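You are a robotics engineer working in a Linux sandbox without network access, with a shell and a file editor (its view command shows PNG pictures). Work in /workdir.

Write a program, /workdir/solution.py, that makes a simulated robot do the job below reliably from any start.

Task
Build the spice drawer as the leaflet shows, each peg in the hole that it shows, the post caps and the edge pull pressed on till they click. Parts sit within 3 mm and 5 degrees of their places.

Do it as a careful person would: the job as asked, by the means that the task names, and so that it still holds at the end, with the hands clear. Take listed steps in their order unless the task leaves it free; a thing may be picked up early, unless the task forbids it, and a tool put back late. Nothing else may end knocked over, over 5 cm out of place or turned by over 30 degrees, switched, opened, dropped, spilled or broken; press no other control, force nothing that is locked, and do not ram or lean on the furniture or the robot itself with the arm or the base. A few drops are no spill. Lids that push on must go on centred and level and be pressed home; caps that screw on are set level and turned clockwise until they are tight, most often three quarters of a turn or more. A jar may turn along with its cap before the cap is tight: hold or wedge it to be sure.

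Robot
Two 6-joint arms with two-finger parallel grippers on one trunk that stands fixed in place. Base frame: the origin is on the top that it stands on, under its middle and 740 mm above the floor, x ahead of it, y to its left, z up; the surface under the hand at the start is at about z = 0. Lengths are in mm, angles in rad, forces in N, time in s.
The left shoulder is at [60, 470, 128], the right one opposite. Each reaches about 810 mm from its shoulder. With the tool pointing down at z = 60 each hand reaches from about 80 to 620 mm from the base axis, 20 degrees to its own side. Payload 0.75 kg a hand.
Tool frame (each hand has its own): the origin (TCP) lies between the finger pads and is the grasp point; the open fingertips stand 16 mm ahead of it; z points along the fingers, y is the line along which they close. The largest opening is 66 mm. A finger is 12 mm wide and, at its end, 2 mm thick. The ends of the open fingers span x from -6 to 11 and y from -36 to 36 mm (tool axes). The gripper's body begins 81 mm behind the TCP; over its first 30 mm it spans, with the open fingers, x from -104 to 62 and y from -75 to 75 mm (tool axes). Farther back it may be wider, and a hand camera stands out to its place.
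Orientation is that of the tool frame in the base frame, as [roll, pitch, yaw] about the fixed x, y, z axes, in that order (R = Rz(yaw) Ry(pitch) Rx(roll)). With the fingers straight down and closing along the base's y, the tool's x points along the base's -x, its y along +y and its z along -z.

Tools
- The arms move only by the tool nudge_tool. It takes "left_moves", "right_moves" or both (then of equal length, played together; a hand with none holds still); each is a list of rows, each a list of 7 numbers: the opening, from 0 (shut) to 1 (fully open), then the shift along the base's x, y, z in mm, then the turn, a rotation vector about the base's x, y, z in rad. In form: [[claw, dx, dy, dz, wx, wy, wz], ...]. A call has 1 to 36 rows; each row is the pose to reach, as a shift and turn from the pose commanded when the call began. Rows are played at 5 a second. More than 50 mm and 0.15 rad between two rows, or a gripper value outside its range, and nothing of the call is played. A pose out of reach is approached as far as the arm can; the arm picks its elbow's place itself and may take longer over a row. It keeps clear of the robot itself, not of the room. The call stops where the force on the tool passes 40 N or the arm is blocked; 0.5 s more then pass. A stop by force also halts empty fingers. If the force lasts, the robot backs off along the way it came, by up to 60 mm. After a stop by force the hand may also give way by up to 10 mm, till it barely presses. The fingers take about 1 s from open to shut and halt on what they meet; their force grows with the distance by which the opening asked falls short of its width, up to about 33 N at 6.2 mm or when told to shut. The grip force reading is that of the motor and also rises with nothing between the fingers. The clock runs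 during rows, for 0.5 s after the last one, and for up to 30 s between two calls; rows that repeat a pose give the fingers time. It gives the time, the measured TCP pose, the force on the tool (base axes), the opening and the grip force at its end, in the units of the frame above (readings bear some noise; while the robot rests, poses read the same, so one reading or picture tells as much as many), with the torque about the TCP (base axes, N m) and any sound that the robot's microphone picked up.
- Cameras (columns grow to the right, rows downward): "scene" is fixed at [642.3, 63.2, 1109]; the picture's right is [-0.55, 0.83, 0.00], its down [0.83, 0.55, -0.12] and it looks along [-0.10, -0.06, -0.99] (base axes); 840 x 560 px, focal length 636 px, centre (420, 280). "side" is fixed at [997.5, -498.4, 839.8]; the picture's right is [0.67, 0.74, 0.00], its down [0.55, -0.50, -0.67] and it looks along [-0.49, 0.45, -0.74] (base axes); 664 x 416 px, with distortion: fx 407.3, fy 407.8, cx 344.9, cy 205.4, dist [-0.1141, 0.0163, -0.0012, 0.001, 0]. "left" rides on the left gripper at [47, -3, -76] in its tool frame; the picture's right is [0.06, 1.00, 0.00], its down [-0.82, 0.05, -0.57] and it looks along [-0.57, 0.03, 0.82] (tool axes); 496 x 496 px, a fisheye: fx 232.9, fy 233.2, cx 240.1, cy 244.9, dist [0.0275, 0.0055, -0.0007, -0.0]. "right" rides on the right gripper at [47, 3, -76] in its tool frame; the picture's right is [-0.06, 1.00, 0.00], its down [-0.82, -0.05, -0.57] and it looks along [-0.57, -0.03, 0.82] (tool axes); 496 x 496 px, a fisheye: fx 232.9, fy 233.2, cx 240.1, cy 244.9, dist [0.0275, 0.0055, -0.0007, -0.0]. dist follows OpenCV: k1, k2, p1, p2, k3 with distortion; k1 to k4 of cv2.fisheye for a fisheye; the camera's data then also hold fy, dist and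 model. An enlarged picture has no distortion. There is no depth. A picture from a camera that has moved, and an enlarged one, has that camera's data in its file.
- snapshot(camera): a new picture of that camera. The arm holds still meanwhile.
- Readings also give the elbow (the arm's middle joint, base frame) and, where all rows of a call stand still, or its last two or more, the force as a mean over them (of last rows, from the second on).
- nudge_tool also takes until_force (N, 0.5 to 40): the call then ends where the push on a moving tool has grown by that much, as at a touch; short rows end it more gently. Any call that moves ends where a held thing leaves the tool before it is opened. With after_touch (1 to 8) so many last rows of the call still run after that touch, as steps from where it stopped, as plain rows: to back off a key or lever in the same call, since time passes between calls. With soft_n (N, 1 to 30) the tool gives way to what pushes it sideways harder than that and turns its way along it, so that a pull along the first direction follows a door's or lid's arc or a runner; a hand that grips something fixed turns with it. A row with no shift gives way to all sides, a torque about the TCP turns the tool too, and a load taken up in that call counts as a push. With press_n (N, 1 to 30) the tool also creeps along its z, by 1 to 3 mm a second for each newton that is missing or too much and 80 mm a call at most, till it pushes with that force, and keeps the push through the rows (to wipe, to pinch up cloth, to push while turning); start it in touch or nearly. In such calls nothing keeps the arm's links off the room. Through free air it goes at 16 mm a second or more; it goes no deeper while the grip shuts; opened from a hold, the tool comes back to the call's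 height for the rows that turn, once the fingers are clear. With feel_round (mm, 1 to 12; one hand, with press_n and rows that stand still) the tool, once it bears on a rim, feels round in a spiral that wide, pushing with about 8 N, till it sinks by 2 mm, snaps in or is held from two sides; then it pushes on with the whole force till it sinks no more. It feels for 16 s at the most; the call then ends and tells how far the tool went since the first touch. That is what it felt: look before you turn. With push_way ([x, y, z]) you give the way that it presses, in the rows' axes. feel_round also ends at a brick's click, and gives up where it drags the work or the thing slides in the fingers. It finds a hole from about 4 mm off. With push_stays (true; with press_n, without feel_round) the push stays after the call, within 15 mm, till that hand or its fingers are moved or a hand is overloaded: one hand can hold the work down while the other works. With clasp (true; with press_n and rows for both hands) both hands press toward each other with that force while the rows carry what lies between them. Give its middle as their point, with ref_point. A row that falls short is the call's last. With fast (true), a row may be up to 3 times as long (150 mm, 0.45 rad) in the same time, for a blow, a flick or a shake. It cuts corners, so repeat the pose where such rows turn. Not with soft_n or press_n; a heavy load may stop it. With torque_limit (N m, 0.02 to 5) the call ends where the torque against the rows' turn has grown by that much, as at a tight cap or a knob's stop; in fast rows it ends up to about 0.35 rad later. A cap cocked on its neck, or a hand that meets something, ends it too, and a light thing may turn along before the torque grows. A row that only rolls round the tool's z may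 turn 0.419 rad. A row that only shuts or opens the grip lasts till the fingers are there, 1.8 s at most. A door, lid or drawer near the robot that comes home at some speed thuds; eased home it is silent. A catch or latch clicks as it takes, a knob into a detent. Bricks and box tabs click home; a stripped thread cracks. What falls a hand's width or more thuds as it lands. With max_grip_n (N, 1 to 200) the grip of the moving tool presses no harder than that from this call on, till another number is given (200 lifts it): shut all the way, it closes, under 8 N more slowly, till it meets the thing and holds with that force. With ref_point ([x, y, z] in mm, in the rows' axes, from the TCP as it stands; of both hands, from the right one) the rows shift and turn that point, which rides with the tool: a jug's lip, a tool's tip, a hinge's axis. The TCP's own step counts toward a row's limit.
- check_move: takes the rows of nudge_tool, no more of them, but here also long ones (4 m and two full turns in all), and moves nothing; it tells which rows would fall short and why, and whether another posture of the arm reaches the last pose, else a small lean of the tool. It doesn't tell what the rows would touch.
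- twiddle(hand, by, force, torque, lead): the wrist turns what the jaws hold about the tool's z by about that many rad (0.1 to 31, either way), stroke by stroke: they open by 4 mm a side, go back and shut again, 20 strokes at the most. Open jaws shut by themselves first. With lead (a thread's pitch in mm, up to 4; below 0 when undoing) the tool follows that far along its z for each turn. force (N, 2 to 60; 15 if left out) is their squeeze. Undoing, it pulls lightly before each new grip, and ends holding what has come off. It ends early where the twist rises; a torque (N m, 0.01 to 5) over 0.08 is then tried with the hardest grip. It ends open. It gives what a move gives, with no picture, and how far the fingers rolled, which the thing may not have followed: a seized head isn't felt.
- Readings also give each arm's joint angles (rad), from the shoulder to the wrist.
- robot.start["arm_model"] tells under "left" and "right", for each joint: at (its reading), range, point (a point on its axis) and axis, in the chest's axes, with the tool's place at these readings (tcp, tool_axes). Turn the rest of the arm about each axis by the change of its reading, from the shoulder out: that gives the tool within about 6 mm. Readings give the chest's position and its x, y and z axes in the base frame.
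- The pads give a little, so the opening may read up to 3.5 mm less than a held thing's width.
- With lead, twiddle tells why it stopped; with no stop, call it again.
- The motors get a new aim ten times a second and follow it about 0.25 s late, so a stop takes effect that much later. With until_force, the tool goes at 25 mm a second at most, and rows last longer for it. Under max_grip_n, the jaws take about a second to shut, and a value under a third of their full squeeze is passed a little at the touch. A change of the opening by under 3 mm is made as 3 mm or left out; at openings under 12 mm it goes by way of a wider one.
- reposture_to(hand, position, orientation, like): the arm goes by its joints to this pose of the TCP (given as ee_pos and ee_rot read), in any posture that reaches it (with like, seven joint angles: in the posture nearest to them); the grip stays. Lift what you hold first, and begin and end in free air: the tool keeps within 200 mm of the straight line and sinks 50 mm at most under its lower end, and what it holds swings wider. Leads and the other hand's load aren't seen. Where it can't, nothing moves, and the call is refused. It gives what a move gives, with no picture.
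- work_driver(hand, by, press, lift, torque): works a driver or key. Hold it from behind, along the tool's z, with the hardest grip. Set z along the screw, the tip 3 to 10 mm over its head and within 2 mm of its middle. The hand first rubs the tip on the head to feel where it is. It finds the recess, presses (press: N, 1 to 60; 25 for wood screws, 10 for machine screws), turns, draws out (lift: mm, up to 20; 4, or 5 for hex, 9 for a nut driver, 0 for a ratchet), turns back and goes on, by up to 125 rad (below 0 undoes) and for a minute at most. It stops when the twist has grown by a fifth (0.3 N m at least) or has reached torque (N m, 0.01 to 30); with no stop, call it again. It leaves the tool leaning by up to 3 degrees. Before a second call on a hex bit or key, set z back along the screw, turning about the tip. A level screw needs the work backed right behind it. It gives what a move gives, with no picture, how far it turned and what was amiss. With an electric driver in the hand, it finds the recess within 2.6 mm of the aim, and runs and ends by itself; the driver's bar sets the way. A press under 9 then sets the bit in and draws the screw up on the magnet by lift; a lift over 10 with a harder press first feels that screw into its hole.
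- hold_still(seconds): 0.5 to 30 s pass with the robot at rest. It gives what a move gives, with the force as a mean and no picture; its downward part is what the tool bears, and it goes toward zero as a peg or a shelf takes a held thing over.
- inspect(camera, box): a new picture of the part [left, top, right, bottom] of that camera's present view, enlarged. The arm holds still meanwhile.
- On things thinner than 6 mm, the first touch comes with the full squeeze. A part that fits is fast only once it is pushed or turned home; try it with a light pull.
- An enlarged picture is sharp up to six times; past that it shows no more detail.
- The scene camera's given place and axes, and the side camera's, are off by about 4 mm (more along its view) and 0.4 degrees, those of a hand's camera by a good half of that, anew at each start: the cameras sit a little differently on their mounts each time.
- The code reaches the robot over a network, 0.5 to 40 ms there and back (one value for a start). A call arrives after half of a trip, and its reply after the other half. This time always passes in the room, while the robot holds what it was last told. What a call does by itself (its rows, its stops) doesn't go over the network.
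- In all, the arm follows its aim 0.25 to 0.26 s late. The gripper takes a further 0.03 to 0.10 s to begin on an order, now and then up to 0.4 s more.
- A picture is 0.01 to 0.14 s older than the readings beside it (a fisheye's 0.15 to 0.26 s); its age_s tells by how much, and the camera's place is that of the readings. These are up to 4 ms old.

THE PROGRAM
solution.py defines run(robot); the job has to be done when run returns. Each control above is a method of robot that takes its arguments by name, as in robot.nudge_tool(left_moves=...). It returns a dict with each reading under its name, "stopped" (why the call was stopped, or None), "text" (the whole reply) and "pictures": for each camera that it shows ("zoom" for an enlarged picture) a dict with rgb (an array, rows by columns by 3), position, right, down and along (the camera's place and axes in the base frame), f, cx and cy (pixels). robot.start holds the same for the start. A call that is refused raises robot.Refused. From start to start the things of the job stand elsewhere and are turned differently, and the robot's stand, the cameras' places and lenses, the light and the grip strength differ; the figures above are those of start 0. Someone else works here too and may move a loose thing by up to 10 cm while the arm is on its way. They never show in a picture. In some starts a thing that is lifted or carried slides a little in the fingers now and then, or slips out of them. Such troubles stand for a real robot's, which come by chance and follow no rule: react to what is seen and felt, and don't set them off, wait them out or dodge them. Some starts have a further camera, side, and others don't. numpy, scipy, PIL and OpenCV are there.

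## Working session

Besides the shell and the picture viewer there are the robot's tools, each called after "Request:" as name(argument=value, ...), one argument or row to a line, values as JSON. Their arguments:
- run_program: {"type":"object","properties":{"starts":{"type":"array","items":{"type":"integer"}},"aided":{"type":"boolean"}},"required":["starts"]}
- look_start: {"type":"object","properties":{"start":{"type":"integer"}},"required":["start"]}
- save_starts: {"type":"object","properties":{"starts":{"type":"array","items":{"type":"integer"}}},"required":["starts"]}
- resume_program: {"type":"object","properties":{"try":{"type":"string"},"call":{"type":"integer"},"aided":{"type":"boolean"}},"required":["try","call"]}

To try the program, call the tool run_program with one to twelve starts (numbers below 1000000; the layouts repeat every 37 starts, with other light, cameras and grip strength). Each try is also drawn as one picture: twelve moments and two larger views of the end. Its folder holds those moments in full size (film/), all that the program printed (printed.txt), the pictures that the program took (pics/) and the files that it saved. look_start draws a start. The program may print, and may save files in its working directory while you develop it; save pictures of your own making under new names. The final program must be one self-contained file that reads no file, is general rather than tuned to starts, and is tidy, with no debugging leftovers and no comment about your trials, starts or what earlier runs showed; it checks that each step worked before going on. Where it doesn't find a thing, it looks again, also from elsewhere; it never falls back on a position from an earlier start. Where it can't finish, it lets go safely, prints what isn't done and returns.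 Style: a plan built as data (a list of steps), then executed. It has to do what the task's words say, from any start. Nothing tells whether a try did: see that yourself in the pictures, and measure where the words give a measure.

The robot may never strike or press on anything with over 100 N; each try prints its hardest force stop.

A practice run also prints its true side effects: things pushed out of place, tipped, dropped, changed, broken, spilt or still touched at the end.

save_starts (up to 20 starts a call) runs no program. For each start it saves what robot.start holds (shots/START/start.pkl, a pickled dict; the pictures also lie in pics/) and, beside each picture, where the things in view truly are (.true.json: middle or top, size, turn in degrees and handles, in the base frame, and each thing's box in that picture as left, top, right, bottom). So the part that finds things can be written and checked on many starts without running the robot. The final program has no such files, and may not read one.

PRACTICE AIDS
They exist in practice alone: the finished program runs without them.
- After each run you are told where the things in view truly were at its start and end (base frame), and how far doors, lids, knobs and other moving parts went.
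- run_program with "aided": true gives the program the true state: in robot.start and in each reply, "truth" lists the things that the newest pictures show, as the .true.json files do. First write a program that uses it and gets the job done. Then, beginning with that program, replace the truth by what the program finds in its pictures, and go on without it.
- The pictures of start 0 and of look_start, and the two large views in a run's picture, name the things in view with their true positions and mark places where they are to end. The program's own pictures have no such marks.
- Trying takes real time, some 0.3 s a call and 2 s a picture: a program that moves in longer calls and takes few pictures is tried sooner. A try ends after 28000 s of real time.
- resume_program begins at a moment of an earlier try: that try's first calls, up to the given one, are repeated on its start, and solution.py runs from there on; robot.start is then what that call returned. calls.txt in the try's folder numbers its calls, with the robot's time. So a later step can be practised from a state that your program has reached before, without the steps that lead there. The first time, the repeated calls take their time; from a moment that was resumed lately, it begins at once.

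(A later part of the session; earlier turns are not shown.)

```bash
cd /workdir && cat src/carry.py src/main.py src/devhooks.py
```

```text
# ---------------------------------------------------------------- picking up, passing and carrying

NEARBY, ASIDE = offset_grid((6, 1), (6, 1), (4, 2), 0, 0, (2, 2)), offset_grid(0, (6, 1), (4, 2), 0, 0, (2, 1))
SLID, HELD_OUT = offset_grid((24, 2), 0, (24, 2), 0, (40, 2), 0), offset_grid((8, 1), (8, 1), (8, 1), 0, 0, 0)


def arrive(arm, T, start, tolerance):
    """Comes slowly from start to a tool pose, and once more with its miss made up if that is too large."""
    aim = T
    for _ in range(3):
        arm.go(shifted(start, aim[:3, 3] - T[:3, 3]), speed=12)
        arm.go(aim, speed=5)
        miss = arm.T[:3, 3] - T[:3, 3]
        if (np.abs(miss @ T[:3, :3]) < tolerance).all():
            return
        aim = shifted(aim, -0.5 * miss)


def lay_on_pads(arm):
    """Takes the faces of what a hand holds to lie flat on the pads, wherever it has slid between them."""
    arm.load.local = small_pose(as_vector(arm.load.local @ arm.grasp) * (1, 0, 1, 0, 1, 0)) @ inv(arm.grasp)


def close_on(arm, part, grip):
    arm.grip(0, rows=2)
    log('  closed', arm.hand[0], arm.width, 'off', vec(inv(arm.T) @ part.T @ grip.G), 'F', arm.reading('grasp_force'))  #dev
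    if not -4 < arm.width - grip.width < 2.5:
        part.kind.shun(grip.G)
        arm.grip(grip.width + PICK_SPREAD)
        arm.stand()
        arm.go(arm.T @ at(0, 0, -STAND_OFF), speed=8)
        raise Trouble(f"the fingers didn't close on the {part.kind.name}")
    arm.stand()
    part.put(part.T, arm)
    arm.load, arm.load_width, arm.grasp = part, grip.width, grip.G
    lay_on_pads(arm)


def check_hold(arm):
    if not arm.holds:
        raise Trouble(f"the {arm.load.kind.name} slipped out of the fingers")


def reach_for(cell, part, grip):
    """Brings the open fingers round a part."""
    arm = grip.arm
    arm.grip(grip.width + PICK_SPREAD)
    near = part.T @ grip.G @ at(0, 0, -STAND_OFF)
    cell.travel_near(arm, [near @ at(0, 0, -40), shifted(near, 40 * UP), shifted(near @ at(0, 0, -15), 15 * UP), near])
    sigma = EDGE_ON if part.kind.long else LEANING if part.kind in (PEG_KIND, POST_KIND) else STANDING
    for offsets in (ASIDE if part.kind.long else NEARBY, None):
        bodies = cell.from_hands({arm: around((part.T @ grip.G)[:3, 3], 35)}, {part: sigma}, cell.fixtures, offsets)
        if bodies[part].score < SEEN:
            cell.forget(part)
            raise Trouble(f"the {part.kind.name} isn't where it was")
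        cell.believe(bodies, [part])
        if offsets is not None:
            if part.kind.marks and turn_about_if_wrong(cell, part, cell.last_views):
                raise Trouble(f"the {part.kind.name} stands the other way round")
            arm.go(part.T @ grip.G @ at(0, 0, -STAND_OFF), speed=12)
    arrive(arm, part.T @ grip.G, part.T @ grip.G @ at(0, 0, -20), (2.0, 2.5, 2.0))


def pick_up(cell, part, grip):
    try:
        reach_for(cell, part, grip)
    except Trouble:
        part.kind.shun(grip.G)
        raise
    close_on(grip.arm, part, grip)
    grip.arm.go(shifted(grip.arm.T, UP * LIFT), speed=6)
    check_hold(grip.arm)
    cell.back_off(grip.arm)


def look_at_load(cell, arm, used, points):
    """Has both hands measure how a part lies in the fingers of one, and where it is among the used things."""
    part = arm.load
    check_hold(arm)
    lay_on_pads(arm)
    bodies = cell.from_hands({arm: points, arm.other: np.vstack([points, part.corners])}, {part: HELD}, used, SLID)
    if bodies[part].score < SEEN:
        raise Trouble(f"the {part.kind.name} can't be made out in the fingers")
    cell.believe(bodies, [part])


def hold_out(cell, part, meeting):
    cell.travel(part.holder, meeting @ inv(part.local))
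    check_hold(part.holder)


def pass_over(cell, part, meeting, grip):
    giver, taker = part.holder, grip.arm
    hold_out(cell, part, meeting)
    taker.grip(grip.width + PASS_SPREAD)
    near = part.T @ grip.G @ at(0, 0, -STAND_OFF)
    cell.travel_near(taker, [near @ at(0, 0, -35), near @ at(0, 0, -15), near])
    sigma = (1.5, 5, 1.5, 2, 0.7, 2) if part.kind.long else (5, 5, 5, 2, 2, 2)
    for offsets in (HELD_OUT * (0.25, 1, 0.25, 1, 1, 1) if part.kind.long else HELD_OUT, None):
        body = cell.from_hands({taker: around((part.T @ grip.G)[:3, 3], 35)}, {part: sigma}, (), offsets)[part]
        check_hold(giver)
        if body.score < SEEN:
            raise Trouble(f"the {part.kind.name} can't be made out for the hand-over")
        taker.bias = squared_up(part.T @ inv(body.T) @ taker.bias)
        if offsets is not None:
            taker.go(part.T @ grip.G @ at(0, 0, -STAND_OFF + 8), speed=12)
    arrive(taker, part.T @ grip.G, part.T @ grip.G @ at(0, 0, -20), (1.5, 2.5, 1.5))
    close_on(taker, part, grip)
    giver.load = None
    giver.relax()
    giver.grip(giver.load_width + RELEASE_SPREAD, rows=2)
    giver.stand()
    giver.go(giver.T @ at(0, 0, -STAND_OFF - 15), speed=10)
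    check_hold(taker)
    cell.park(giver)


def find_route(cell, step, parts):
    """The part in a hand, or else the best of these parts at rest, and the way for it to the hand that can do the step."""
    kind = step.kind

    @functools.cache
    def last_grips(*but):
        ends = {arm: grips_at(arm, kind, cell.board.T @ step.release, step.rise, RELEASE_SPREAD, cell.obstacles(*but), kind.blindness()) for arm in cell.arms}
        for arm in ends:
            ends[arm].cost += step.strain(arm, cell.board.T, ends[arm].G)
        return ends

    for arm in cell.arms:
        if arm.load:
            grip = Grips(arm, inv(arm.load.local)[None], np.array([arm.load_width]), np.zeros(1))
            return arm.load, best_route(kind, [Route(step.costs(cell, arm).min(), [grip[0]], [])], [grip], last_grips(), cell.obstacles())
    best = None, Route(np.inf, [], [])
    for most in (1, 3):
        for part in parts:
            ends = last_grips(part) if cell.in_the_way(part) else last_grips()
            best = min(best, (part, route_from_rest(kind, part.T, ends, cell.obstacles(part), most)), key=lambda way: way[1].cost)
            if best[1].cost < 1:
                break
        if np.isfinite(best[1].cost):
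            break
    return best


def fetch(cell, step, parts):
    """Gets one of the parts into the hand that can do the step; gives that arm."""
    part, route = find_route(cell, step, parts)
    if route.meetings and isinstance(part.holder, Arm):
        hold_out(cell, part, route.meetings[0])
        cell.watch(part.holder, part.T[None])
        look_at_load(cell, part.holder, (), part.corners)
        cell.park(part.holder.other)
        part, route = find_route(cell, step, parts)
    if np.isinf(route.cost):
        raise NoWay(f"there is no way to get the {step.kind.name} to its place")
    log(' route %.1f' % route.cost, part.T[:3, 3], [(g.arm.hand[0], g.G[:3, 3], 'h%.0f p%.2f r%d' % (np.arctan2(g.G[1, 2], g.G[0, 2]) / DEG, np.arccos(-g.G[2, 2]), g.G[2, 0] > 0)) for g in route.grips])  #dev
    if not isinstance(part.holder, Arm):
        pick_up(cell, part, route.grips[0])
    for meeting, grip in zip(route.meetings, route.grips[1:]):
        pass_over(cell, part, meeting, grip)
    return part.holder


def table_spots(cell, part, arm, rests):
    """Poses in which a part could rest on the table on an arm's side and in view from above, and how far each is from all other things."""
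    grid = np.meshgrid(np.arange(220, 621, 40), arm.side * np.arange(180, 501, 40), np.arange(-150, 181, 30) * DEG)
    x, y, yaw = (a.ravel() for a in grid)
    poses = np.concatenate([pose(np.c_[x, y, 0 * x]) @ rot_z(yaw) @ rest for rest in rests])
    poses[:, 2, 3] = -(poses[:, 2, :3] @ part.kind.shape.corners.T).min(1)
    lens = cell.link.lenses["scene"]
    poses = poses[lens.inside(lens.project(apply(inv(cell.scene), poses[:, :3, 3])), 35)]
    others = Blocks.joined([ROBOT_FRAME] + [t.kind.shape.blocks.at(t.T) for t in cell.things if t is not part])
    return poses, part.kind.shape.blocks.at(poses).clearance(others, 70.0)


def set_down(cell, arm):
    """Lays what a hand holds on a free spot of the table, as flat as it can."""
    part = arm.load
    poses, room = table_spots(cell, part, arm, part.kind.rests + [pose(R=part.T[:3, :3])])
    cost = access_cost(arm, poses @ inv(part.local), arm.load_width, LIFT, RELEASE_SPREAD, cell.obstacles())
    put_down(cell, arm, poses[np.argmin(np.minimum(cost, 1e3) + 1e3 * (room < 15) - room / 30 + np.linspace(0, 5, len(poses)))])


def put_down(cell, arm, T):
    tool = T @ inv(arm.load.local)
    cell.travel_near(arm, [shifted(tool, UP * height) for height in (60, LIFT)])
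    check_hold(arm)
    arm.bear([shifted(tool, UP * 8)], np.zeros(3), np.zeros(3), speed=8)
    arm.bear([tool], -2 * UP, np.zeros(3), speed=3)
    release(cell, arm, T, cell.support(T[:3, 3]))


def release(cell, arm, T, holder, weight=0.0):
    """Opens the fingers, as wide as there is room for, on a part that is held down at T with a weight, and draws them back."""
    arm.relax(weight)
    part, arm.load = arm.load, None
    part.put(T, holder)
    widths = np.minimum(66, arm.load_width + np.array([26, 20, 14, RELEASE_SPREAD]))
    way = arm.T @ np.array([at(0, 0, -share * STAND_OFF) for share in (0, 0.4, 1)])
    room = np.array([hand_blocks(width, arm.load_width).at(way).clearance(cell.obstacles(part), 4.0).min() for width in widths])
    arm.grip(widths[np.argmax(room > room[-1] - 0.5)], rows=2)
    arm.go(way[-1], speed=7)


# ---------------------------------------------------------------- the job

ATTEMPTS = 6


@dataclass
class Chore:
    """A step that fits no part."""
    aim: str
    action: object
    done: bool = False

    def __str__(self):
        return self.aim

    def do(self, cell):
        self.action(cell)
        self.done = True


def plan(holes):
    """The leaflet's steps; places are in the frame of the drawer bottom, with x to its front."""
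    corners = [at(108, -128), at(108, 128, 0, 90), at(-108, -128, 0, -90), at(-108, 128, 0, 180)]
    uprights = [Step(PEG_KIND, at(x, y), push_in, (11.2,)) for x, y in holes] + [Step(POST_KIND, corner, push_in, (13.7,)) for corner in corners]
    rest = [Step(RIBBED_KIND, at(0, -128), slide_in, (80,)),
            Step(PLAIN_KIND, at(0, 128), slide_in, (80,)),
            Step(FRONT_KIND, at(108.4, 0, 0, 90), slide_in, (80,)),
            Step(BACK_KIND, at(-108, 0, 0, -90), slide_in, (80,)),
            Step(LONG_KIND, at(-2.5, 0, 0, 180), slide_in, (70, 52), drop=10),
            *[Step(SHORT_KIND, at(x, -64, 0, 90), slide_in, (70, 53), drop=10) for x in (-35, 35)],
            *[Step(CAP_KIND, shifted(corner, UP * POST_HEIGHT), cap_on, (8,), dip=10 * DEG) for corner in corners],
            Step(PULL_KIND, at(108, 0, NOTCH_HEIGHT), pull_on, (10,), dip=5 * DEG)]
    return [Chore("the caps laid out", share_caps),
            Chore("the drawer bottom within reach", lambda cell: bring_within_reach(cell, uprights + rest)), *uprights,
            Chore("the drawer within reach", lambda cell: bring_within_reach(cell, rest)), *rest, Chore("a last look", look_round)]


def take_stock(cell):
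    """Finds everything on the table and calibrates the arms; gives the holes for the pegs."""
    clear_the_view(cell)
    cell.board = seek(cell, BOTTOM_KIND, find_board)
    seek(cell, LEAFLET_KIND, find_leaflet)
    seek(cell, RACK_KIND, find_holder, RACK_TOP, 3)
    seek(cell, TRAY_KIND, find_holder, TRAY_TOP, 8)
    look_round(cell)
    for arm in cell.arms:
        insist(cell, calibrate, arm)
    for kind in STOCK:
        if cell.lacks(kind):
            seek(cell, kind, find_part)
    return seek(cell, LEAFLET_KIND, read_leaflet)


def withdraw(cell):
    """Takes the strain off the arms and brings them out of the way, with what they still hold."""
    for arm in cell.arms:
        arm.relax()
        if arm.load and not arm.holds:
            cell.forget(arm.load)
            arm.load = None
        if not arm.load and arm.width > 66 * arm.claw + 2:
            arm.grip(arm.width + RELEASE_SPREAD, rows=2)
        cell.back_off(arm)
    cell.park()


def insist(cell, action, *more):
    """Tries an action till it works, taking stock anew after each trouble."""
    for attempt in range(1, ATTEMPTS + 1):
        try:
            if attempt > 1:
                withdraw(cell)
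                look_round(cell)
            return action(cell, *more)
        except Trouble as trouble:
            log('TROUBLE', trouble, 'call', CALLS[0])  #dev
            tripped(cell)  #dev
            if attempt == ATTEMPTS:
                raise
            print(f"Trying again, as {trouble}.")


def advance(cell, steps):
    """Does the first step that isn't done; that may be an earlier one whose part has come loose."""
    step = next(step for step in steps if not step.done)
    if any(arm.load and arm.load.kind is not getattr(step, "kind", None) for arm in cell.arms):
        let_go(cell)
    try:
        step.do(cell)
    except NoWay:
        if any(arm.load for arm in cell.arms):
            let_go(cell)
        else:
            bring_within_reach(cell, [s for s in steps if isinstance(s, Step)])
        raise


def let_go(cell):
    withdraw(cell)
    for arm in cell.arms:
        if arm.load:
            set_down(cell, arm)
    cell.park()


def run(robot):
    cell, steps = Cell(robot), None
    try:
        steps = plan(take_stock(cell))
        for _ in range(len(steps) + ATTEMPTS):
            if not all(step.done for step in steps):
                insist(cell, advance, steps)
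    except Trouble as trouble:
        print(f"Stopped, as {trouble}.")
        try:
            let_go(cell)
        except Trouble as more:
            print(f"The hands couldn't be cleared, as {more}.")
    undone = ["the whole drawer"] if steps is None else [str(step) for step in steps if not step.done]
    print("Not done: " + "; ".join(undone) if undone else "The spice drawer is built.")

import pickle, os, time, traceback
np.set_printoptions(precision=1, suppress=True, linewidth=220)
LOG=open(os.environ.get('DEVLOG','log.txt'),'w'); T0=time.time(); CALLS=[0]; SHOT=[0]; PICDIR=os.environ.get('DEVPIC','seen'); os.makedirs(PICDIR,exist_ok=True)
TRUTH=[]
def log(*a): print(*a,file=LOG,flush=True)
def vec(T): d=as_vector(T); return np.r_[d[:3],d[3:]/DEG]
def called(name,arguments,reply):
    CALLS[0]+=1
    if reply.get('truth'): TRUTH[:]=reply['truth']
    extra=[l[:260] for l in reply['text'].split('\n') if l.strip() and not l.startswith(('left_','right_','time','chest','Picture','picture'))]
    if name not in('snapshot','inspect') and (reply.get('stopped') or any(k in reply['text'] for k in('heard','short'))): log('   !',CALLS[0],name,[e for e in extra if 'joints allow' not in e])
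def overlay(sight,view,scale=1):
    im=np.ascontiguousarray((255*(view.rgb[...,::-1]/255.)**.7).astype(np.uint8))
    if scale!=1: im=cv2.resize(im,None,fx=scale,fy=scale,interpolation=cv2.INTER_CUBIC)
    for b in sight.bodies:
        if not b.used: continue
        P,D=sight.outline(b,view,6/scale)
        if not len(P): continue
        _,uv,n=sight.normals(b,view,P,D); pl,st=sight.steps(view,uv,n,3)
        for p,o in zip(uv,((st>FAINT*1.5)&(np.abs(pl)<1.3)).any(1)):
            q=np.round((p+.5)*scale-.5).astype(int); im[q[1]:q[1]+2,q[0]:q[0]+2]=(0,255,0) if o else (255,0,255)
    return im
def shown(tag,sight,bodies,free,cell):
    SHOT[0]+=1; ims=[overlay(sight,v,1 if v.width>600 or len(sight.views)>2 else 1.3) for v in sight.views]
    cv2.imwrite('%s/%03d.jpg'%(PICDIR,SHOT[0]),np.hstack(ims),[1,85])
    txt=[]
    for t,b in bodies.items():
        if isinstance(t,str):
            if b.sigma is not None: txt.append('cam%s %s'%(t[0],vec(inv(cell.eye(t))@b.T)))
        elif b.used and t is None: txt.append('%.2f/%d %s'%(b.score,b.count,vec(b.T)))
        elif b.used and b.count:
            s='%s %.2f/%d'%(t.kind.name.split()[0],b.score,b.count)
            if t not in free and t.kind is not BOTTOM_KIND and (b.score>.4 or b.count<40): continue
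            if t in free:
                before=inv(t.holder.camera_in_tool)@t.local if b.carrier else t.T; s+=' %s'%vec(inv(before@b.pivot)@b.T@b.pivot)
                s+=truly(t,b.placed)
            txt.append(s)
    log('  #%d'%SHOT[0],tag,*txt)
KINDS={k.name:k for k in list(globals().values()) if isinstance(k,Kind)}
ARM_KEYS='mount error sightings bias aim meant aim_known trim push lead claw load_width grasp'.split()
def snapshot_state(cell):
    def ref(h): return None if h is None else h.hand if isinstance(h,Arm) else cell.things.index(h)
    return dict(things=[(t.kind.name,t.local,ref(t.holder),t.fitted) for t in cell.things],board=ref(cell.board),scene=cell.scene,wood=cell.wood,home=cell.home,calls=CALLS[0],
        now={k:v for k,v in cell.link.now.items() if k not in('pictures','text','arm_model','truth')},
        lenses={k:dict(v.__dict__,cache={},rgb=None) for k,v in cell.link.lenses.items()},
        arms={h:dict({k:getattr(a,k) for k in ARM_KEYS},load=ref(a.load)) for h,a in zip(SIDE,cell.arms)})
def checkpoint(cell,tag,**extra):
    pickle.dump(dict(snapshot_state(cell),extra=extra),open('cp_%s.pkl'%tag,'wb'))
    log('== checkpoint',tag,'call',CALLS[0],'robot time',cell.link.now['time'],'real %.0f'%(time.time()-T0),'cpu %.0f'%time.process_time())
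def dump(cell,views,free,used,offsets):
    if os.environ.get('DEVLOG'): return
    import hashlib; ix=cell.things.index
    pickle.dump(dict(snapshot_state(cell),views=[dict(v.__dict__,cache={},rgb=hashlib.md5(np.ascontiguousarray(v.rgb).tobytes()).hexdigest()) for v in views],
        free={ix(t):s for t,s in free.items()},used=[ix(t) for t in used],offsets=next((k for k,v in globals().items() if v is offsets and v is not None),None)),open('%s/%03d.pkl'%(PICDIR,SHOT[0]+1),'wb'))
def restore(robot,path):
    d=pickle.load(open(path,'rb')); cell=Cell.__new__(Cell); L=cell.link=Link.__new__(Link); L.robot=robot; L.clicks=0; L.now=dict(robot.start if robot else d['now']); L.lenses={}
    for k,v in d['lenses'].items(): L.lenses[k]=View.__new__(View); L.lenses[k].__dict__.update(v)
    cell.arms=[Arm(L,h) for h in SIDE]; arms=dict(zip(SIDE,cell.arms)); cell.arms[0].other,cell.arms[1].other=cell.arms[::-1]; cell.scene,cell.wood,cell.random=d['scene'],d['wood'],np.random.default_rng(0); CALLS[0]=d['calls']
    cell.things=[Thing(KINDS[k],T) for k,T,_,_ in d['things']]
    def ref(h): return None if h is None else arms[h] if isinstance(h,str) else cell.things[h]
    for t,(_,_,h,f) in zip(cell.things,d['things']): t.holder,t.fitted=ref(h),f
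    for h,a in arms.items(): a.grasp=SAME; a.__dict__.update(d['arms'][h]); a.load=ref(a.load)
    cell.board=ref(d['board']); cell.home=d.get('home',cell.board.T); cell.last_views=[]
    if not isinstance(cell.wood,dict): cell.wood={'scene':cell.wood}
    return cell,d.get('extra',d)
MISSES=[]
def tripped(cell):
    SHOT[0]+=1
    try: cv2.imwrite('%s/%03d.jpg'%(PICDIR,SHOT[0]),cell.link.close_up('scene',cell.scene,around((450,0,0),260)).rgb[...,::-1]); log('  #%d at the trouble'%SHOT[0])
    except Exception as e: log(e)
def missed(arm,miss):
    d=(jacobian(arm.meant)@miss)[:3]; MISSES.append((arm.hand,arm.load.kind.name if arm.load else '',arm.meant,miss,arm.trim,d))
    if norm(d)>3.5: log('   miss',arm.hand[0],d,(miss*1e3).round())
def truly(t,W):
    same=[x for x in TRUTH if t.kind.name in x['name']]
    if not same: return ''
    m=apply(W,t.kind.shape.middle); x=min(same,key=lambda x:norm(x['centre']-m))
    return ' err%s'%(m-x['centre'])
```

```bash
cd /workdir && sed -n 1,260p src/work.py
```

```text
# ---------------------------------------------------------------- fitting the parts

SEATED, POST_LEAN = (1.5, 1, 4, 2, 2, 2), 0.7


@dataclass
class Step:
    """One part to fit: its place on the drawer bottom, how it goes in, and the heights over its place at which it may catch.
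    It is let go drop mm over its place; one that clicks on is brought in with its outer side lowered by the angle dip."""
    kind: Kind
    place: np.ndarray
    how: object
    ledges: tuple
    drop: float = 0.0
    dip: float = 0.0
    part: Thing = None

    def __str__(self):
        return f"the {self.kind.name} at ({self.place[0, 3]:.0f}, {self.place[1, 3]:.0f}) on the drawer bottom"

    @property
    def release(self):
        return shifted(self.place, UP * self.drop)

    @property
    def rise(self):
        return self.ledges[0] + 14 - self.drop

    @property
    def outward(self):
        return unit(np.sign(self.place[:3, 3]) * (1, 1, 0))

    def strain(self, arm, board, G):
        """What it costs an arm with these grips to dip the part."""
        dipped = turned_about(self.place, self.place[:3, 3], np.cross(UP, self.outward) * self.dip)
        return awkwardness(arm.posture(board @ dipped @ G)) / 2 if self.dip else 0.0

    @property
    def done(self):
        return self.part is not None and self.part.fitted

    def do(self, cell):
        for fixture in cell.fixtures:
            if fixture is cell.board or any(part.holder is fixture for part in cell.loose(self.kind)):
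                follow(cell, fixture)
        if not cell.loose(self.kind):
            seek(cell, self.kind, find_part)
        parts = cell.loose(self.kind)
        fit_part(cell, fetch(cell, self, [part for part in parts if part.holder is cell.board] or parts), self)

    def costs(self, cell, arm, leeway=0.0):
        """What it costs an arm to fit its load as it holds it, for each turn that leaves the part the same."""
        G = self.kind.turns @ inv(arm.load.local)
        cost = access_cost(arm, cell.board.T @ self.release @ G, arm.load_width, self.rise, RELEASE_SPREAD, cell.obstacles().at(SAME, -leeway))
        return cost + self.strain(arm, cell.board.T, G)


class Fitting:
    """An arm with a part over the place where the part belongs, and the other hand looking on.
    Offsets are poses of the part in the frame of that place; lag is how far the arm trails them on its way down."""

    def __init__(self, cell, arm, step):
        self.cell, self.arm, self.step, self.part, self.lag = cell, arm, step, arm.load, SAME
        self.snags, self.clicks, self.engaged = 0, cell.link.clicks, False
        self.turn = np.argmin(np.minimum(step.costs(cell, arm), 50 + step.costs(cell, arm, LEEWAY)))
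        self.place = step.place @ step.kind.turns[self.turn]
        self.outward = step.outward @ self.place[:3, :3]
        self.check_room()
        cell.travel_near(arm, [self.tool(at(0, 0, step.ledges[0] + extra)) for extra in (40, 30, 20, 14)])
        cell.watch(arm, self.goal @ np.array([at(0, 0, step.ledges[0] + 3), at(0, 0, step.drop)]))
        self.look(np.zeros(3))
        self.check_room()

    def check_room(self):
        if np.isinf(self.step.costs(self.cell, self.arm, LEEWAY)[self.turn]):
            raise Trouble(f"the {self.part.kind.name} can't be fitted as it lies in the fingers")

    def lowest(self, top):
        """How far down from a height the hand has room to take the part."""
        heights = np.linspace(top, self.step.drop, 30)
        tools = shifted(self.goal @ inv(self.part.local), heights[:, None] * UP)
        costs = access_cost(self.arm, tools, self.arm.load_width, 0, RELEASE_SPREAD, self.cell.obstacles())
        return heights[np.logical_and.accumulate(np.isfinite(costs))].min(initial=top)

    @property
    def goal(self):
        return self.cell.board.T @ self.place

    @property
    def offset(self):
        return inv(self.goal) @ self.part.T

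    @property
    def held(self):
        """The point of the part that lies between the pads."""
        return apply(inv(self.part.local), PAD_MIDDLE[:3, 3])

    def tool(self, offset):
        return self.goal @ inv(self.lag) @ offset @ inv(self.part.local)

    def where(self, point):
        """How far a point of the part is from where it belongs."""
        return apply(self.offset, point) - point

    def look(self, nose):
        """Measures the offset anew; but not along a panel that is engaged, as what it touches then leans with it."""
        points = np.vstack([around(apply(T, nose), 22) for T in (self.part.T, self.goal @ at(0, 0, self.step.ledges[0]))])
        held = self.held
        before = self.where(held)
        look_at_load(self.cell, self.arm, self.cell.drawer, points)
        if self.engaged:
            log('   held back %.1f' % (before - self.where(held))[0])  #dev
            self.arm.bias = shifted(self.arm.bias, self.goal[:3, 0] * (before - self.where(held))[0])
        state(self, 'look', nose)  #dev

    @property
    def clicked(self):
        return self.cell.link.clicks > self.clicks

    def try_bearing(self, offsets, point, force=0.0, aside=(0, 0, 0), speed=2.0):
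        """Goes through the offsets with a point of the part pressing down by a force, and aside; says whether it came through."""
        point = apply(self.part.local, point)
        return self.arm.bear([self.tool(o) for o in offsets], self.goal[:3, :3] @ aside - UP * force, point, speed) and self.arm.holds

    def bear(self, *how, **more):
        if not self.try_bearing(*how, **more):
            check_hold(self.arm)
            raise Snag(f"the {self.part.kind.name} met with too much force")

    def line_up(self, nose, start, offset, tolerance):
        """Comes from start to an offset, each time by the same way so that the joints' friction acts alike,
        till the nose is over its spot within the tolerance."""
        for attempt in range(4):
            self.bear([start], nose, speed=5)
            self.bear([offset], nose, speed=3)
            self.lag = self.offset @ inv(offset) @ self.lag
            state(self, 'lined', nose)  #dev
            if attempt == 0:
                self.look(nose)
            miss = apply(self.offset, nose) - apply(offset, nose)
            if norm(miss * (1, 1, 0.3)) < tolerance * (1 + attempt / 4):
                return

    def peck(self, nose, ledge, offset, spots, aside, tolerance):
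        """Lines the nose up over one spot after another and sets it down, till it is felt and then seen to sink past the ledge.
        offset gives the part's offset for a spot and a height of the nose."""
        for spot in spots:
            self.line_up(nose, offset(spot + aside, ledge + 10), offset(spot, ledge + 3), tolerance)
            self.bear([offset(spot, ledge - 6)], nose)
            state(self, 'felt', nose)  #dev
            if self.where(nose)[2] < ledge - 2.5:
                self.look(nose)
                if self.where(nose)[2] < ledge - 2.5:
                    return
        raise Snag(f"the {self.part.kind.name} didn't find its way in")

    def check_seat(self, height, *points):
        for point in points:
            miss = self.where(point)
            if miss[2] > height or norm(miss[:2]) > 8 or self.offset[2, 2] < np.cos(10 * DEG):
                raise Snag(f"the {self.part.kind.name} didn't go home")

    def draw_out(self):
        """Sets the part straight where it is, so that it doesn't take its neighbours along, and lifts it clear."""
        self.arm.relax()
        self.look(np.zeros(3))
        self.lag, self.engaged = SAME, False
        heights = [max(self.where(nose)[2] for nose in self.part.kind.noses), self.step.ledges[0] + 14]
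        self.bear([at(0, 0, height) for height in (heights[0], max(heights))], np.zeros(3), speed=3)


def state(job, tag, nose=(0, 0, 0)):  #dev
    log('  ', tag, job.where(nose), 'tilt', vec(job.offset)[3:], 'F', np.array(job.arm.reading('wrist_force')), 'call', CALLS[0])  #dev


def push_in(job):
    """Pegs and posts: pecks at the hole till the part goes in, presses it home, and sets it upright so that it can't spring when let go."""
    ledge = job.step.ledges[0]
    nose = np.array([0, 0, -ledge])
    sideways = unit(np.cross(UP, job.arm.T[:3, 3] - job.arm.shoulder)) @ job.goal[:3, :3]
    spots = [rot_z(2.4 * k + job.snags)[:2, 0] * max(0, (0.3 + 0.15 * job.snags) * (k - 1)) for k in range(7)]
    job.peck(nose, ledge, lambda spot, height: at(*spot, height), spots, 4 * sideways[:2], 0.45)
    for force in (6.0, 9.0, 6.0, 6.0):
        job.bear([at(0, 0, 2)], nose, force)
        state(job, 'home', nose)  #dev
        job.look(nose)
        if job.where(nose)[2] < 1.2 and norm(job.offset[:2, 2]) < DEG:
            break
        job.lag = shifted(job.lag, 0.6 * job.where(job.held) * (1, 1, 0))
    job.check_seat(5, nose)


def slide_in(job):
    """Panels: at each ledge, pecks in first the end that is nearer the fingers and then the other;
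    then lowers the part as far as it goes and the hand has room. From there it slides home by its weight."""
    ledges, middle = job.step.ledges, apply(inv(job.part.local), (0, 0, 0))
    first, second = sorted(job.part.kind.noses, key=lambda nose: norm(nose - middle))
    along, length = unit(first - second), norm(first - second)
    across = np.cross(UP, along)
    spots = np.array([0, 0, 1, -1, 2, -2, 3, -3]) * (0.7 + 0.2 * job.snags)
    if not job.step.drop:
        spots = (spots + POST_LEAN) * (job.outward @ across)

    def ends(aside, height, other_aside, other_height, shift):
        turning = (across * (other_height - height) - UP * (other_aside - aside)) / length
        return shifted(turned_about(SAME, first, turning), across * aside + UP * height + along * shift)

    for ledge, shift in zip(ledges, (2.2, 1.0)):
        job.peck(first, ledge, lambda spot, height: ends(spot, height, spot, ledge + 7, -shift), spots, 4, 0.6)
        job.engaged = True
        job.bear([ends(0, ledge - 6, 0, ledge + 9, shift)], first)
        job.peck(second, ledge, lambda spot, height: ends(0, ledge - 7, spot, height, shift), spots, 4, 0.6)
        job.bear([at(0, 0, ledge - 11)], middle)
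        job.look(first)
        job.check_seat(ledge - 5, first, second)
    height = ledges[-1] - 11
    lowest = job.lowest(height)
    log('   lowest %.0f' % lowest, vec(job.part.local @ job.arm.grasp))  #dev
    while height > lowest and job.where(middle)[2] < height + 6:
        height = max(height - 15, lowest)
        job.bear([at(0, 0, height)], middle, speed=4)
        state(job, 'lower', first)  #dev
    if not height:
        job.bear([SAME], middle, 2.0)
    job.look(first)
    job.check_seat(ledges[-1] - 5, first, second)


def hook_over(job, nose, slant=SAME):
    """Dips a rim over the outer side of its seat, draws it in against that side, and levels it till the inner rim drops too."""
    ledge, out = job.step.ledges[0], job.outward

    def dipped(aside, height, share=1.0):
        return shifted(turned_about(SAME, nose, np.cross(UP, out) * job.step.dip * share) @ slant, out * aside + UP * height)

    job.arm.go(job.tool(dipped(0, ledge + 14, 0.5)), speed=8)
    job.look(nose)
    job.arm.go(job.tool(dipped(5, ledge + 6)), speed=3)
    state(job, 'near', nose)  #dev
    for weight in 1.2 + job.snags + 0.8 * np.arange(3):
        job.bear([dipped(5, ledge)], nose, weight)
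        state(job, 'down', nose)  #dev
        if job.where(nose)[2] < ledge + 1.2:
            break
    for pull in (2.0, 3.0):
        for share, more in ((1, 0), (-0.2, 0.3)):
            job.bear([dipped(-3, ledge, share)], nose, weight + more, -pull * out)
            state(job, 'drawn' if share == 1 else 'level', nose)  #dev
            if job.where(nose) @ out < -10:
                raise Snag(f"the {job.part.kind.name} slipped off its seat")
        job.bear([dipped(0, ledge - 4, 0)], nose, weight + 0.8)
        state(job, 'back', nose)  #dev
        if job.where(nose)[2] > ledge - 3:
            job.look(nose)
        if job.where(nose)[2] < ledge - 3 or job.clicked:
            return
        weight += 0.8
    raise Snag(f"the {job.part.kind.name} didn't slip over its seat")
```

```bash
cd /workdir && sed -n 261,520p src/work.py
```

```text
def press_home(job):
    """Presses harder and harder, keeping the part centred, till it clicks or the fingers can do no more."""
    aside, middle = np.zeros(2), np.zeros(3)
    for force in range(4, 37, 4):
        if job.clicked or job.arm.reading("wrist_force")[2] > 28 or not job.try_bearing([at(*aside, 1)], middle, force):
            break
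        aside -= 0.7 * job.where(middle)[:2]
        state(job, 'force %d' % force)  #dev
    job.arm.relax()
    if job.arm.holds and not job.clicked:
        job.look(middle)
        job.check_seat(5, middle)


def cap_on(job):
    hook_over(job, np.array([0, 0, -job.step.ledges[0]]))
    press_home(job)


def pull_on(job):
    """Sets the pull astride the front with one end low, slides that end against the end of the notch, and lowers the other."""
    along = np.array([0, 1, 0]) * np.sign((inv(job.goal) @ job.arm.T)[1, 2] + 1e-9) * -1
    end = 40 * along
    slant = shifted(turned_about(SAME, end, np.cross(UP, along) * 4 * DEG), -4 * along)
    hook_over(job, end - UP * job.step.ledges[0], slant)
    job.bear([slant], end, 2.0)
    state(job, 'sunk', end)  #dev
    job.look(end)
    job.bear([shifted(slant, 6 * along)], end, 1.5, 1.5 * along)
    state(job, 'slid', end)  #dev
    job.bear([pose(2 * along)], np.zeros(3), 2.0, 1.0 * along)
    state(job, 'flat', end)  #dev
    job.look(end)
    job.check_seat(job.step.ledges[0] - 2, end, -end)
    press_home(job)


def press_down(cell, point, proud, most):
    """Presses a point of the drawer that stands proud with shut fingertips, harder and harder up to a force, or till something clicks."""
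    cell.park()
    heading, pitch, roll = (a.ravel() for a in np.meshgrid(np.arange(-180, 180, 10) * DEG, np.arange(0.2, 1.05, 0.1), (0, np.pi)))
    tips = np.c_[np.where(roll, -3.5, 7), 0 * roll, 16 + 0 * roll]
    tools = tool_pose(point, heading, pitch) @ rot_z(roll) @ pose(-tips)
    costs = {arm: access_cost(arm, shifted(tools, UP * (8 - proud)), 0, 30 + proud, 0, cell.obstacles()) + 2 * pitch for arm in cell.arms}
    arm = min(costs, key=lambda arm: costs[arm].min())
    if np.isinf(costs[arm].min()):
        return
    tool, tip, clicks = tools[costs[arm].argmin()], tips[costs[arm].argmin()], cell.link.clicks
    arm.grip(0)
    cell.travel_near(arm, [shifted(tool, UP * height) for height in (60, 35)])
    cell.believe(cell.from_hands({arm: around(point, 60)}, {}, cell.drawer))
    arrive(arm, shifted(tool, UP * 6), shifted(tool, UP * 20), 1.5)
    for force in np.arange(3, most + 1, 5):
        if cell.link.clicks > clicks or not arm.bear([shifted(tool, -UP * proud)], -UP * force, tip, speed=2):
            break
        log('   press', force, apply(arm.T, tip) - point, np.array(arm.reading('wrist_force')))  #dev
        tool = shifted(tool, -0.7 * (apply(arm.T, tip) - point) * (1, 1, 0))
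    arm.relax()
    arm.go(shifted(tool, UP * 30), speed=6)
    arm.grip(66)


def top_of(part, T):
    """Where to press on a part at T: the middle of its top, or for a panel a point towards its higher end."""
    low, high = part.kind.shape.bounds
    reach = 0.6 * high[0] * np.sign(T[2, 0]) if part.kind.long else 0
    return apply(T, (reach, 0, high[2]))


def check_fit(cell, arm, part, height):
    """Looks how a part that has been let go at a height sits, and presses it down if it stands proud;
    if it isn't in its place even then, it counts as loose again."""
    place = part.T
    points = np.vstack([part.corners, around(shifted(place, UP * height)[:3, 3], 35)])
    offsets = offset_grid((6, 2), (6, 2), (8 + height / 2, 2), (6, 3), (6, 2), 0) + (0, 0, 4 + height / 2, 0, 0, 0)
    for presses in range(3):
        body = cell.from_hands({arm: points, arm.other: points}, {part: SEATED}, cell.drawer, offsets)[part]
        miss = as_vector(inv(place) @ body.T)
        log('  seat', part.kind.name, '%.2f/%d' % (body.score, body.count), vec(inv(place) @ body.T))  #dev
        if body.score < SEEN:
            cell.forget(part)
            break
        centred = norm(miss[:2]) < 4.5 and norm(miss[3:]) < 8 * DEG
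        if centred and miss[2] < 2.8:
            return
        if presses == 2 or not centred:
            part.put(body.T, cell.board)
            part.fitted = False
            break
        posts = {arm: arm.read_joints() for arm in cell.arms}
        press_down(cell, top_of(part, body.T), miss[2], 13)
        cell.park()
        for watcher, post in posts.items():
            cell.travel(watcher, post)
    raise Trouble(f"the {part.kind.name} didn't stay in its place")


def fit_part(cell, arm, step):
    """Fits the part that a hand holds, starting afresh where it snags; lets go and checks how it sits."""
    job = Fitting(cell, arm, step)
    while True:
        try:
            step.how(job)
            break
        except Snag as snag:
            log('SNAG', snag, 'call', CALLS[0])  #dev
            job.snags += 1
            job.draw_out()
            if job.snags == 3:
                raise snag
            job.check_room()
    step.part, job.part.fitted, height = job.part, True, max(0, job.where(step.kind.shape.middle)[2])
    release(cell, arm, job.goal, cell.board, 3.0 if step.how is push_in else 0.0)
    check_fit(cell, arm, job.part, height)
    if step.dip and not job.clicked:
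        press_down(cell, top_of(job.part, job.goal), 0, 43)
    cell.park(arm.other, arm)


def share_caps(cell):
    """Passes caps across the bare drawer bottom till each hand has two on its own side of the table."""
    for _ in range(8):
        follow(cell, cell.board)
        caps = cell.loose(CAP_KIND)
        passing = [cap for cap in caps if cap.holder is cell.board]
        own = {arm: [cap for cap in caps if cap not in passing and cap.T[1, 3] * arm.side > 0] for arm in cell.arms}
        taker = min(own, key=lambda arm: len(own[arm]))
        if passing:
            poses, room = table_spots(cell, passing[0], taker, CAP_KIND.rests[:1])
            costs = [access_cost(taker, poses @ tool_pose((0, 0, 20), 0, pitch), 66, LIFT, 0, cell.obstacles()) for pitch in (0, 0.9)]
            parts, T = passing, poses[np.argmin(np.minimum(costs, 20).sum(0) - room / 10 + 100 * (room < 15))]
        elif len(own[taker.other]) > 2:
            parts, T = own[taker.other], cell.board.T @ at(-30, np.clip(apply(inv(cell.board.T), cell.board.T[:3, 3] * (1, 0, 1))[1], -90, 90), 8.1)
        else:
            return
        step = Step(CAP_KIND, inv(cell.board.T) @ T, None, (18,))
        arm = fetch(cell, step, parts)
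        put_down(cell, arm, T @ CAP_KIND.turns[step.costs(cell, arm).argmin()])
        cell.park()


# ---------------------------------------------------------------- sliding the drawer within reach

FINGERTIP, SQUEEZE = np.array([0.0, 0.0, 14.0]), 10.0


def stances(cell, steps):
    """Poses for the drawer near the one it first had, with a cost for how hard the steps that are left would be there; the best first."""
    start = cell.board.T
    poses = np.array([start] + [pose((x, y, 0)) @ cell.home @ rot_z(degrees * DEG)
                                for x in (0, -10, -20, -30) for y in range(-24, 25, 12) for degrees in range(-24, 25, 3)])
    others = Blocks.joined([t.kind.shape.blocks.at(t.T, t.kind.margin) for t in cell.things if cell.board not in (t, t.holder)])
    room = np.min([BOTTOM.blocks.at(np.array([blend(start, T, s) for T in poses])).clearance(others) for s in (0.5, 1)], 0)
    distance, angle = np.array([gap(start, T) for T in poses]).T
    cost = np.where(distance + angle > 1e-3, 1 + 2 * ramp(room, 10, 4) + 100 * (room < 3) + distance / 40 + angle, 0)
    built = [BOTTOM.blocks]
    for step in steps:
        if not step.done:
            G, width, weakness = step.kind.grips
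            G = (step.kind.turns[:, None] @ G).reshape(-1, 4, 4)
            width, weakness = np.tile(width, len(step.kind.turns)), np.tile(weakness + step.kind.blindness(), len(step.kind.turns))
            some = cell.random.permutation(np.flatnonzero((G[:, 2, 2] < 0) & (weakness < 4)))[:500]
            weakness = weakness[some] + tightness(step.release @ G[some], width[some], RELEASE_SPREAD, Blocks.joined(built))
            grips = Grips(None, G[some], width[some], weakness).sample(120)
            least = np.min([(reach_cost(arm, poses[:, None] @ step.release @ grips.G, step.rise) + step.strain(arm, poses[:, None], grips.G)
                             + grips.cost).min(1) for arm in cell.arms], 0)
            cost += np.minimum(least, 10) ** 2 / 4
        built.append(step.kind.shape.blocks.at(step.place))
    log('  stance', vec(inv(start) @ poses[cost.argmin()]), '%.1f' % cost.min(), 'room %.1f' % room[cost.argmin()], 'as is %.1f' % cost[(distance + angle).argmin()])  #dev
    return poses[np.argsort(cost)]


def pinch_poses(cell, goal):
    """For each hand, the tool's pose on the drawer bottom with its shut fingers just off the side edge; None if there is no room."""
    board, holds = cell.board, {}
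    heading, pitch, roll = (a.ravel() for a in np.meshgrid(np.arange(-180, 180, 10) * DEG, np.arange(0.1, 1.05, 0.1), (0, np.pi)))
    skew = 40 * np.clip(yaw_of(inv(board.T) @ goal) / (10 * DEG), -1, 1)
    for arm, side in zip(cell.arms, SIDE.values()):
        tools = np.concatenate([tool_pose((x - side * skew, 148 * side, -10), heading, pitch) @ rot_z(roll) @ pose(-FINGERTIP) for x in (-40, -15, 10)])
        own = Blocks.joined([t.kind.shape.blocks.at(t.local if t.fitted else SAME) for t in cell.drawer])
        cost = tightness(shifted(tools, (0, 4 * side, 0)), np.zeros(len(tools)), 0, own) + 6 * (tools[:, 1, 2] * side + 0.45) ** 2
        cost += np.max([access_cost(arm, blend(board.T, goal, s) @ tools, 0, 40, 0, cell.obstacles(*cell.drawer)) for s in (0, 0.5, 1)], 0)
        if np.isinf(cost.min()):
            return None
        holds[arm] = tools[cost.argmin()]
        log('  pinch', arm.hand, '%.1f' % cost.min(), apply(tools[cost.argmin()], FINGERTIP), tools[cost.argmin()][:3, 2] * 10)  #dev
    return holds


def slide_drawer(cell, goal, holds):
    """Pinches the drawer bottom by its side edges between both hands' fingertips and slides it to a new pose."""
    board, start = cell.board, cell.board.T
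    for arm, hold in holds.items():
        beside = start @ shifted(hold, (0, 4 * arm.side, 0))
        arm.grip(0)
        cell.travel_near(arm, [beside @ at(0, 0, -back) for back in (70, STAND_OFF)])
        cell.believe(cell.from_hands({arm: around(apply(beside, FINGERTIP), 60)}, {}, cell.drawer + cell.fixtures))
        arm.go(beside @ at(0, 0, -STAND_OFF), beside, speed=6)
    drag = {arm: np.zeros(3) for arm in holds}

    def push(way, squeeze):
        aims = {arm: arm.aims_along(arm.joints_for(way @ hold), drag[arm] - way[:, :3, 1] * arm.side * squeeze, FINGERTIP) for arm, hold in holds.items()}
        ran = play(cell.link, aims)
        log('  tips', [apply(inv(way[-1]) @ arm.T, FINGERTIP) for arm in holds], [np.array(arm.reading('wrist_force')) for arm in holds], [d.copy() for d in drag.values()])  #dev
        return ran

    holds = {arm: shifted(hold, (0, -6 * arm.side, 0)) for arm, hold in holds.items()}
    for squeeze in (1.0, SQUEEZE / 2, SQUEEZE):
        if not push(np.array([start] * 6), squeeze):
            raise Trouble("the arms met something as they took hold of the drawer bottom")
        if squeeze == SQUEEZE / 2:
            holds = {arm: inv(start) @ arm.T for arm in holds}
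    tips, done = np.array([apply(hold, FINGERTIP) for hold in holds.values()]), 0.0
    for share in (0.2, 0.5, 0.8, 1, 1, 1):
        meant = blend(start, goal, share)
        ran = push(np.array([blend(start, goal, s) for s in np.linspace(done, share, 9)[1:]] + [meant]), SQUEEZE)
        now = np.array([apply(inv(meant) @ arm.T, FINGERTIP) for arm in holds])
        if abs(norm(now[0] - now[1]) - norm(tips[0] - tips[1])) > 14 or np.abs(now[:, 2] - tips[:, 2]).max() > 10:
            raise Trouble("the drawer bottom slipped from between the fingertips")
        swing = rot_z(np.cross(unit(tips[0] - tips[1]), unit(now[0] - now[1]))[2])
        board.put(meant @ shifted(swing, (now - apply(swing, tips)).mean(0) * (1, 1, 0)))
        distance, angle = gap(board.T, goal)
        log('  slid', share, vec(inv(meant) @ board.T))  #dev
        if not ran or distance < 3 and angle < DEG:
            break
        for arm, tip in zip(holds, tips):
            drag[arm][:2] += 0.8 * np.linalg.solve(arm.give(FINGERTIP)[:2, :2], (apply(meant, tip) - apply(board.T, tip))[:2])
            drag[arm] *= min(1, 0.6 * SQUEEZE / max(norm(drag[arm]), 1e-9))
        done = share
    play(cell.link, {arm: arm.slack_aims() for arm in holds})
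    for arm in holds:
        aside = shifted(arm.T, board.T[:3, 1] * 5 * arm.side)
        arm.go(aside, aside @ at(0, 0, -STAND_OFF), speed=6)
    cell.park()
    log('  believed', vec(inv(goal) @ board.T))  #dev
    look_round(cell)
    log('  seen', vec(inv(goal) @ board.T))  #dev


def bring_within_reach(cell, steps):
    """Slides the drawer, if need be, to where the steps that are left can best be done."""
    for _ in range(3):
        for goal in stances(cell, steps)[:12]:
            if max(gap(goal, cell.board.T)) < 1e-3:
                return
            holds = pinch_poses(cell, goal)
            if holds:
                slide_drawer(cell, goal, holds)
                break
```

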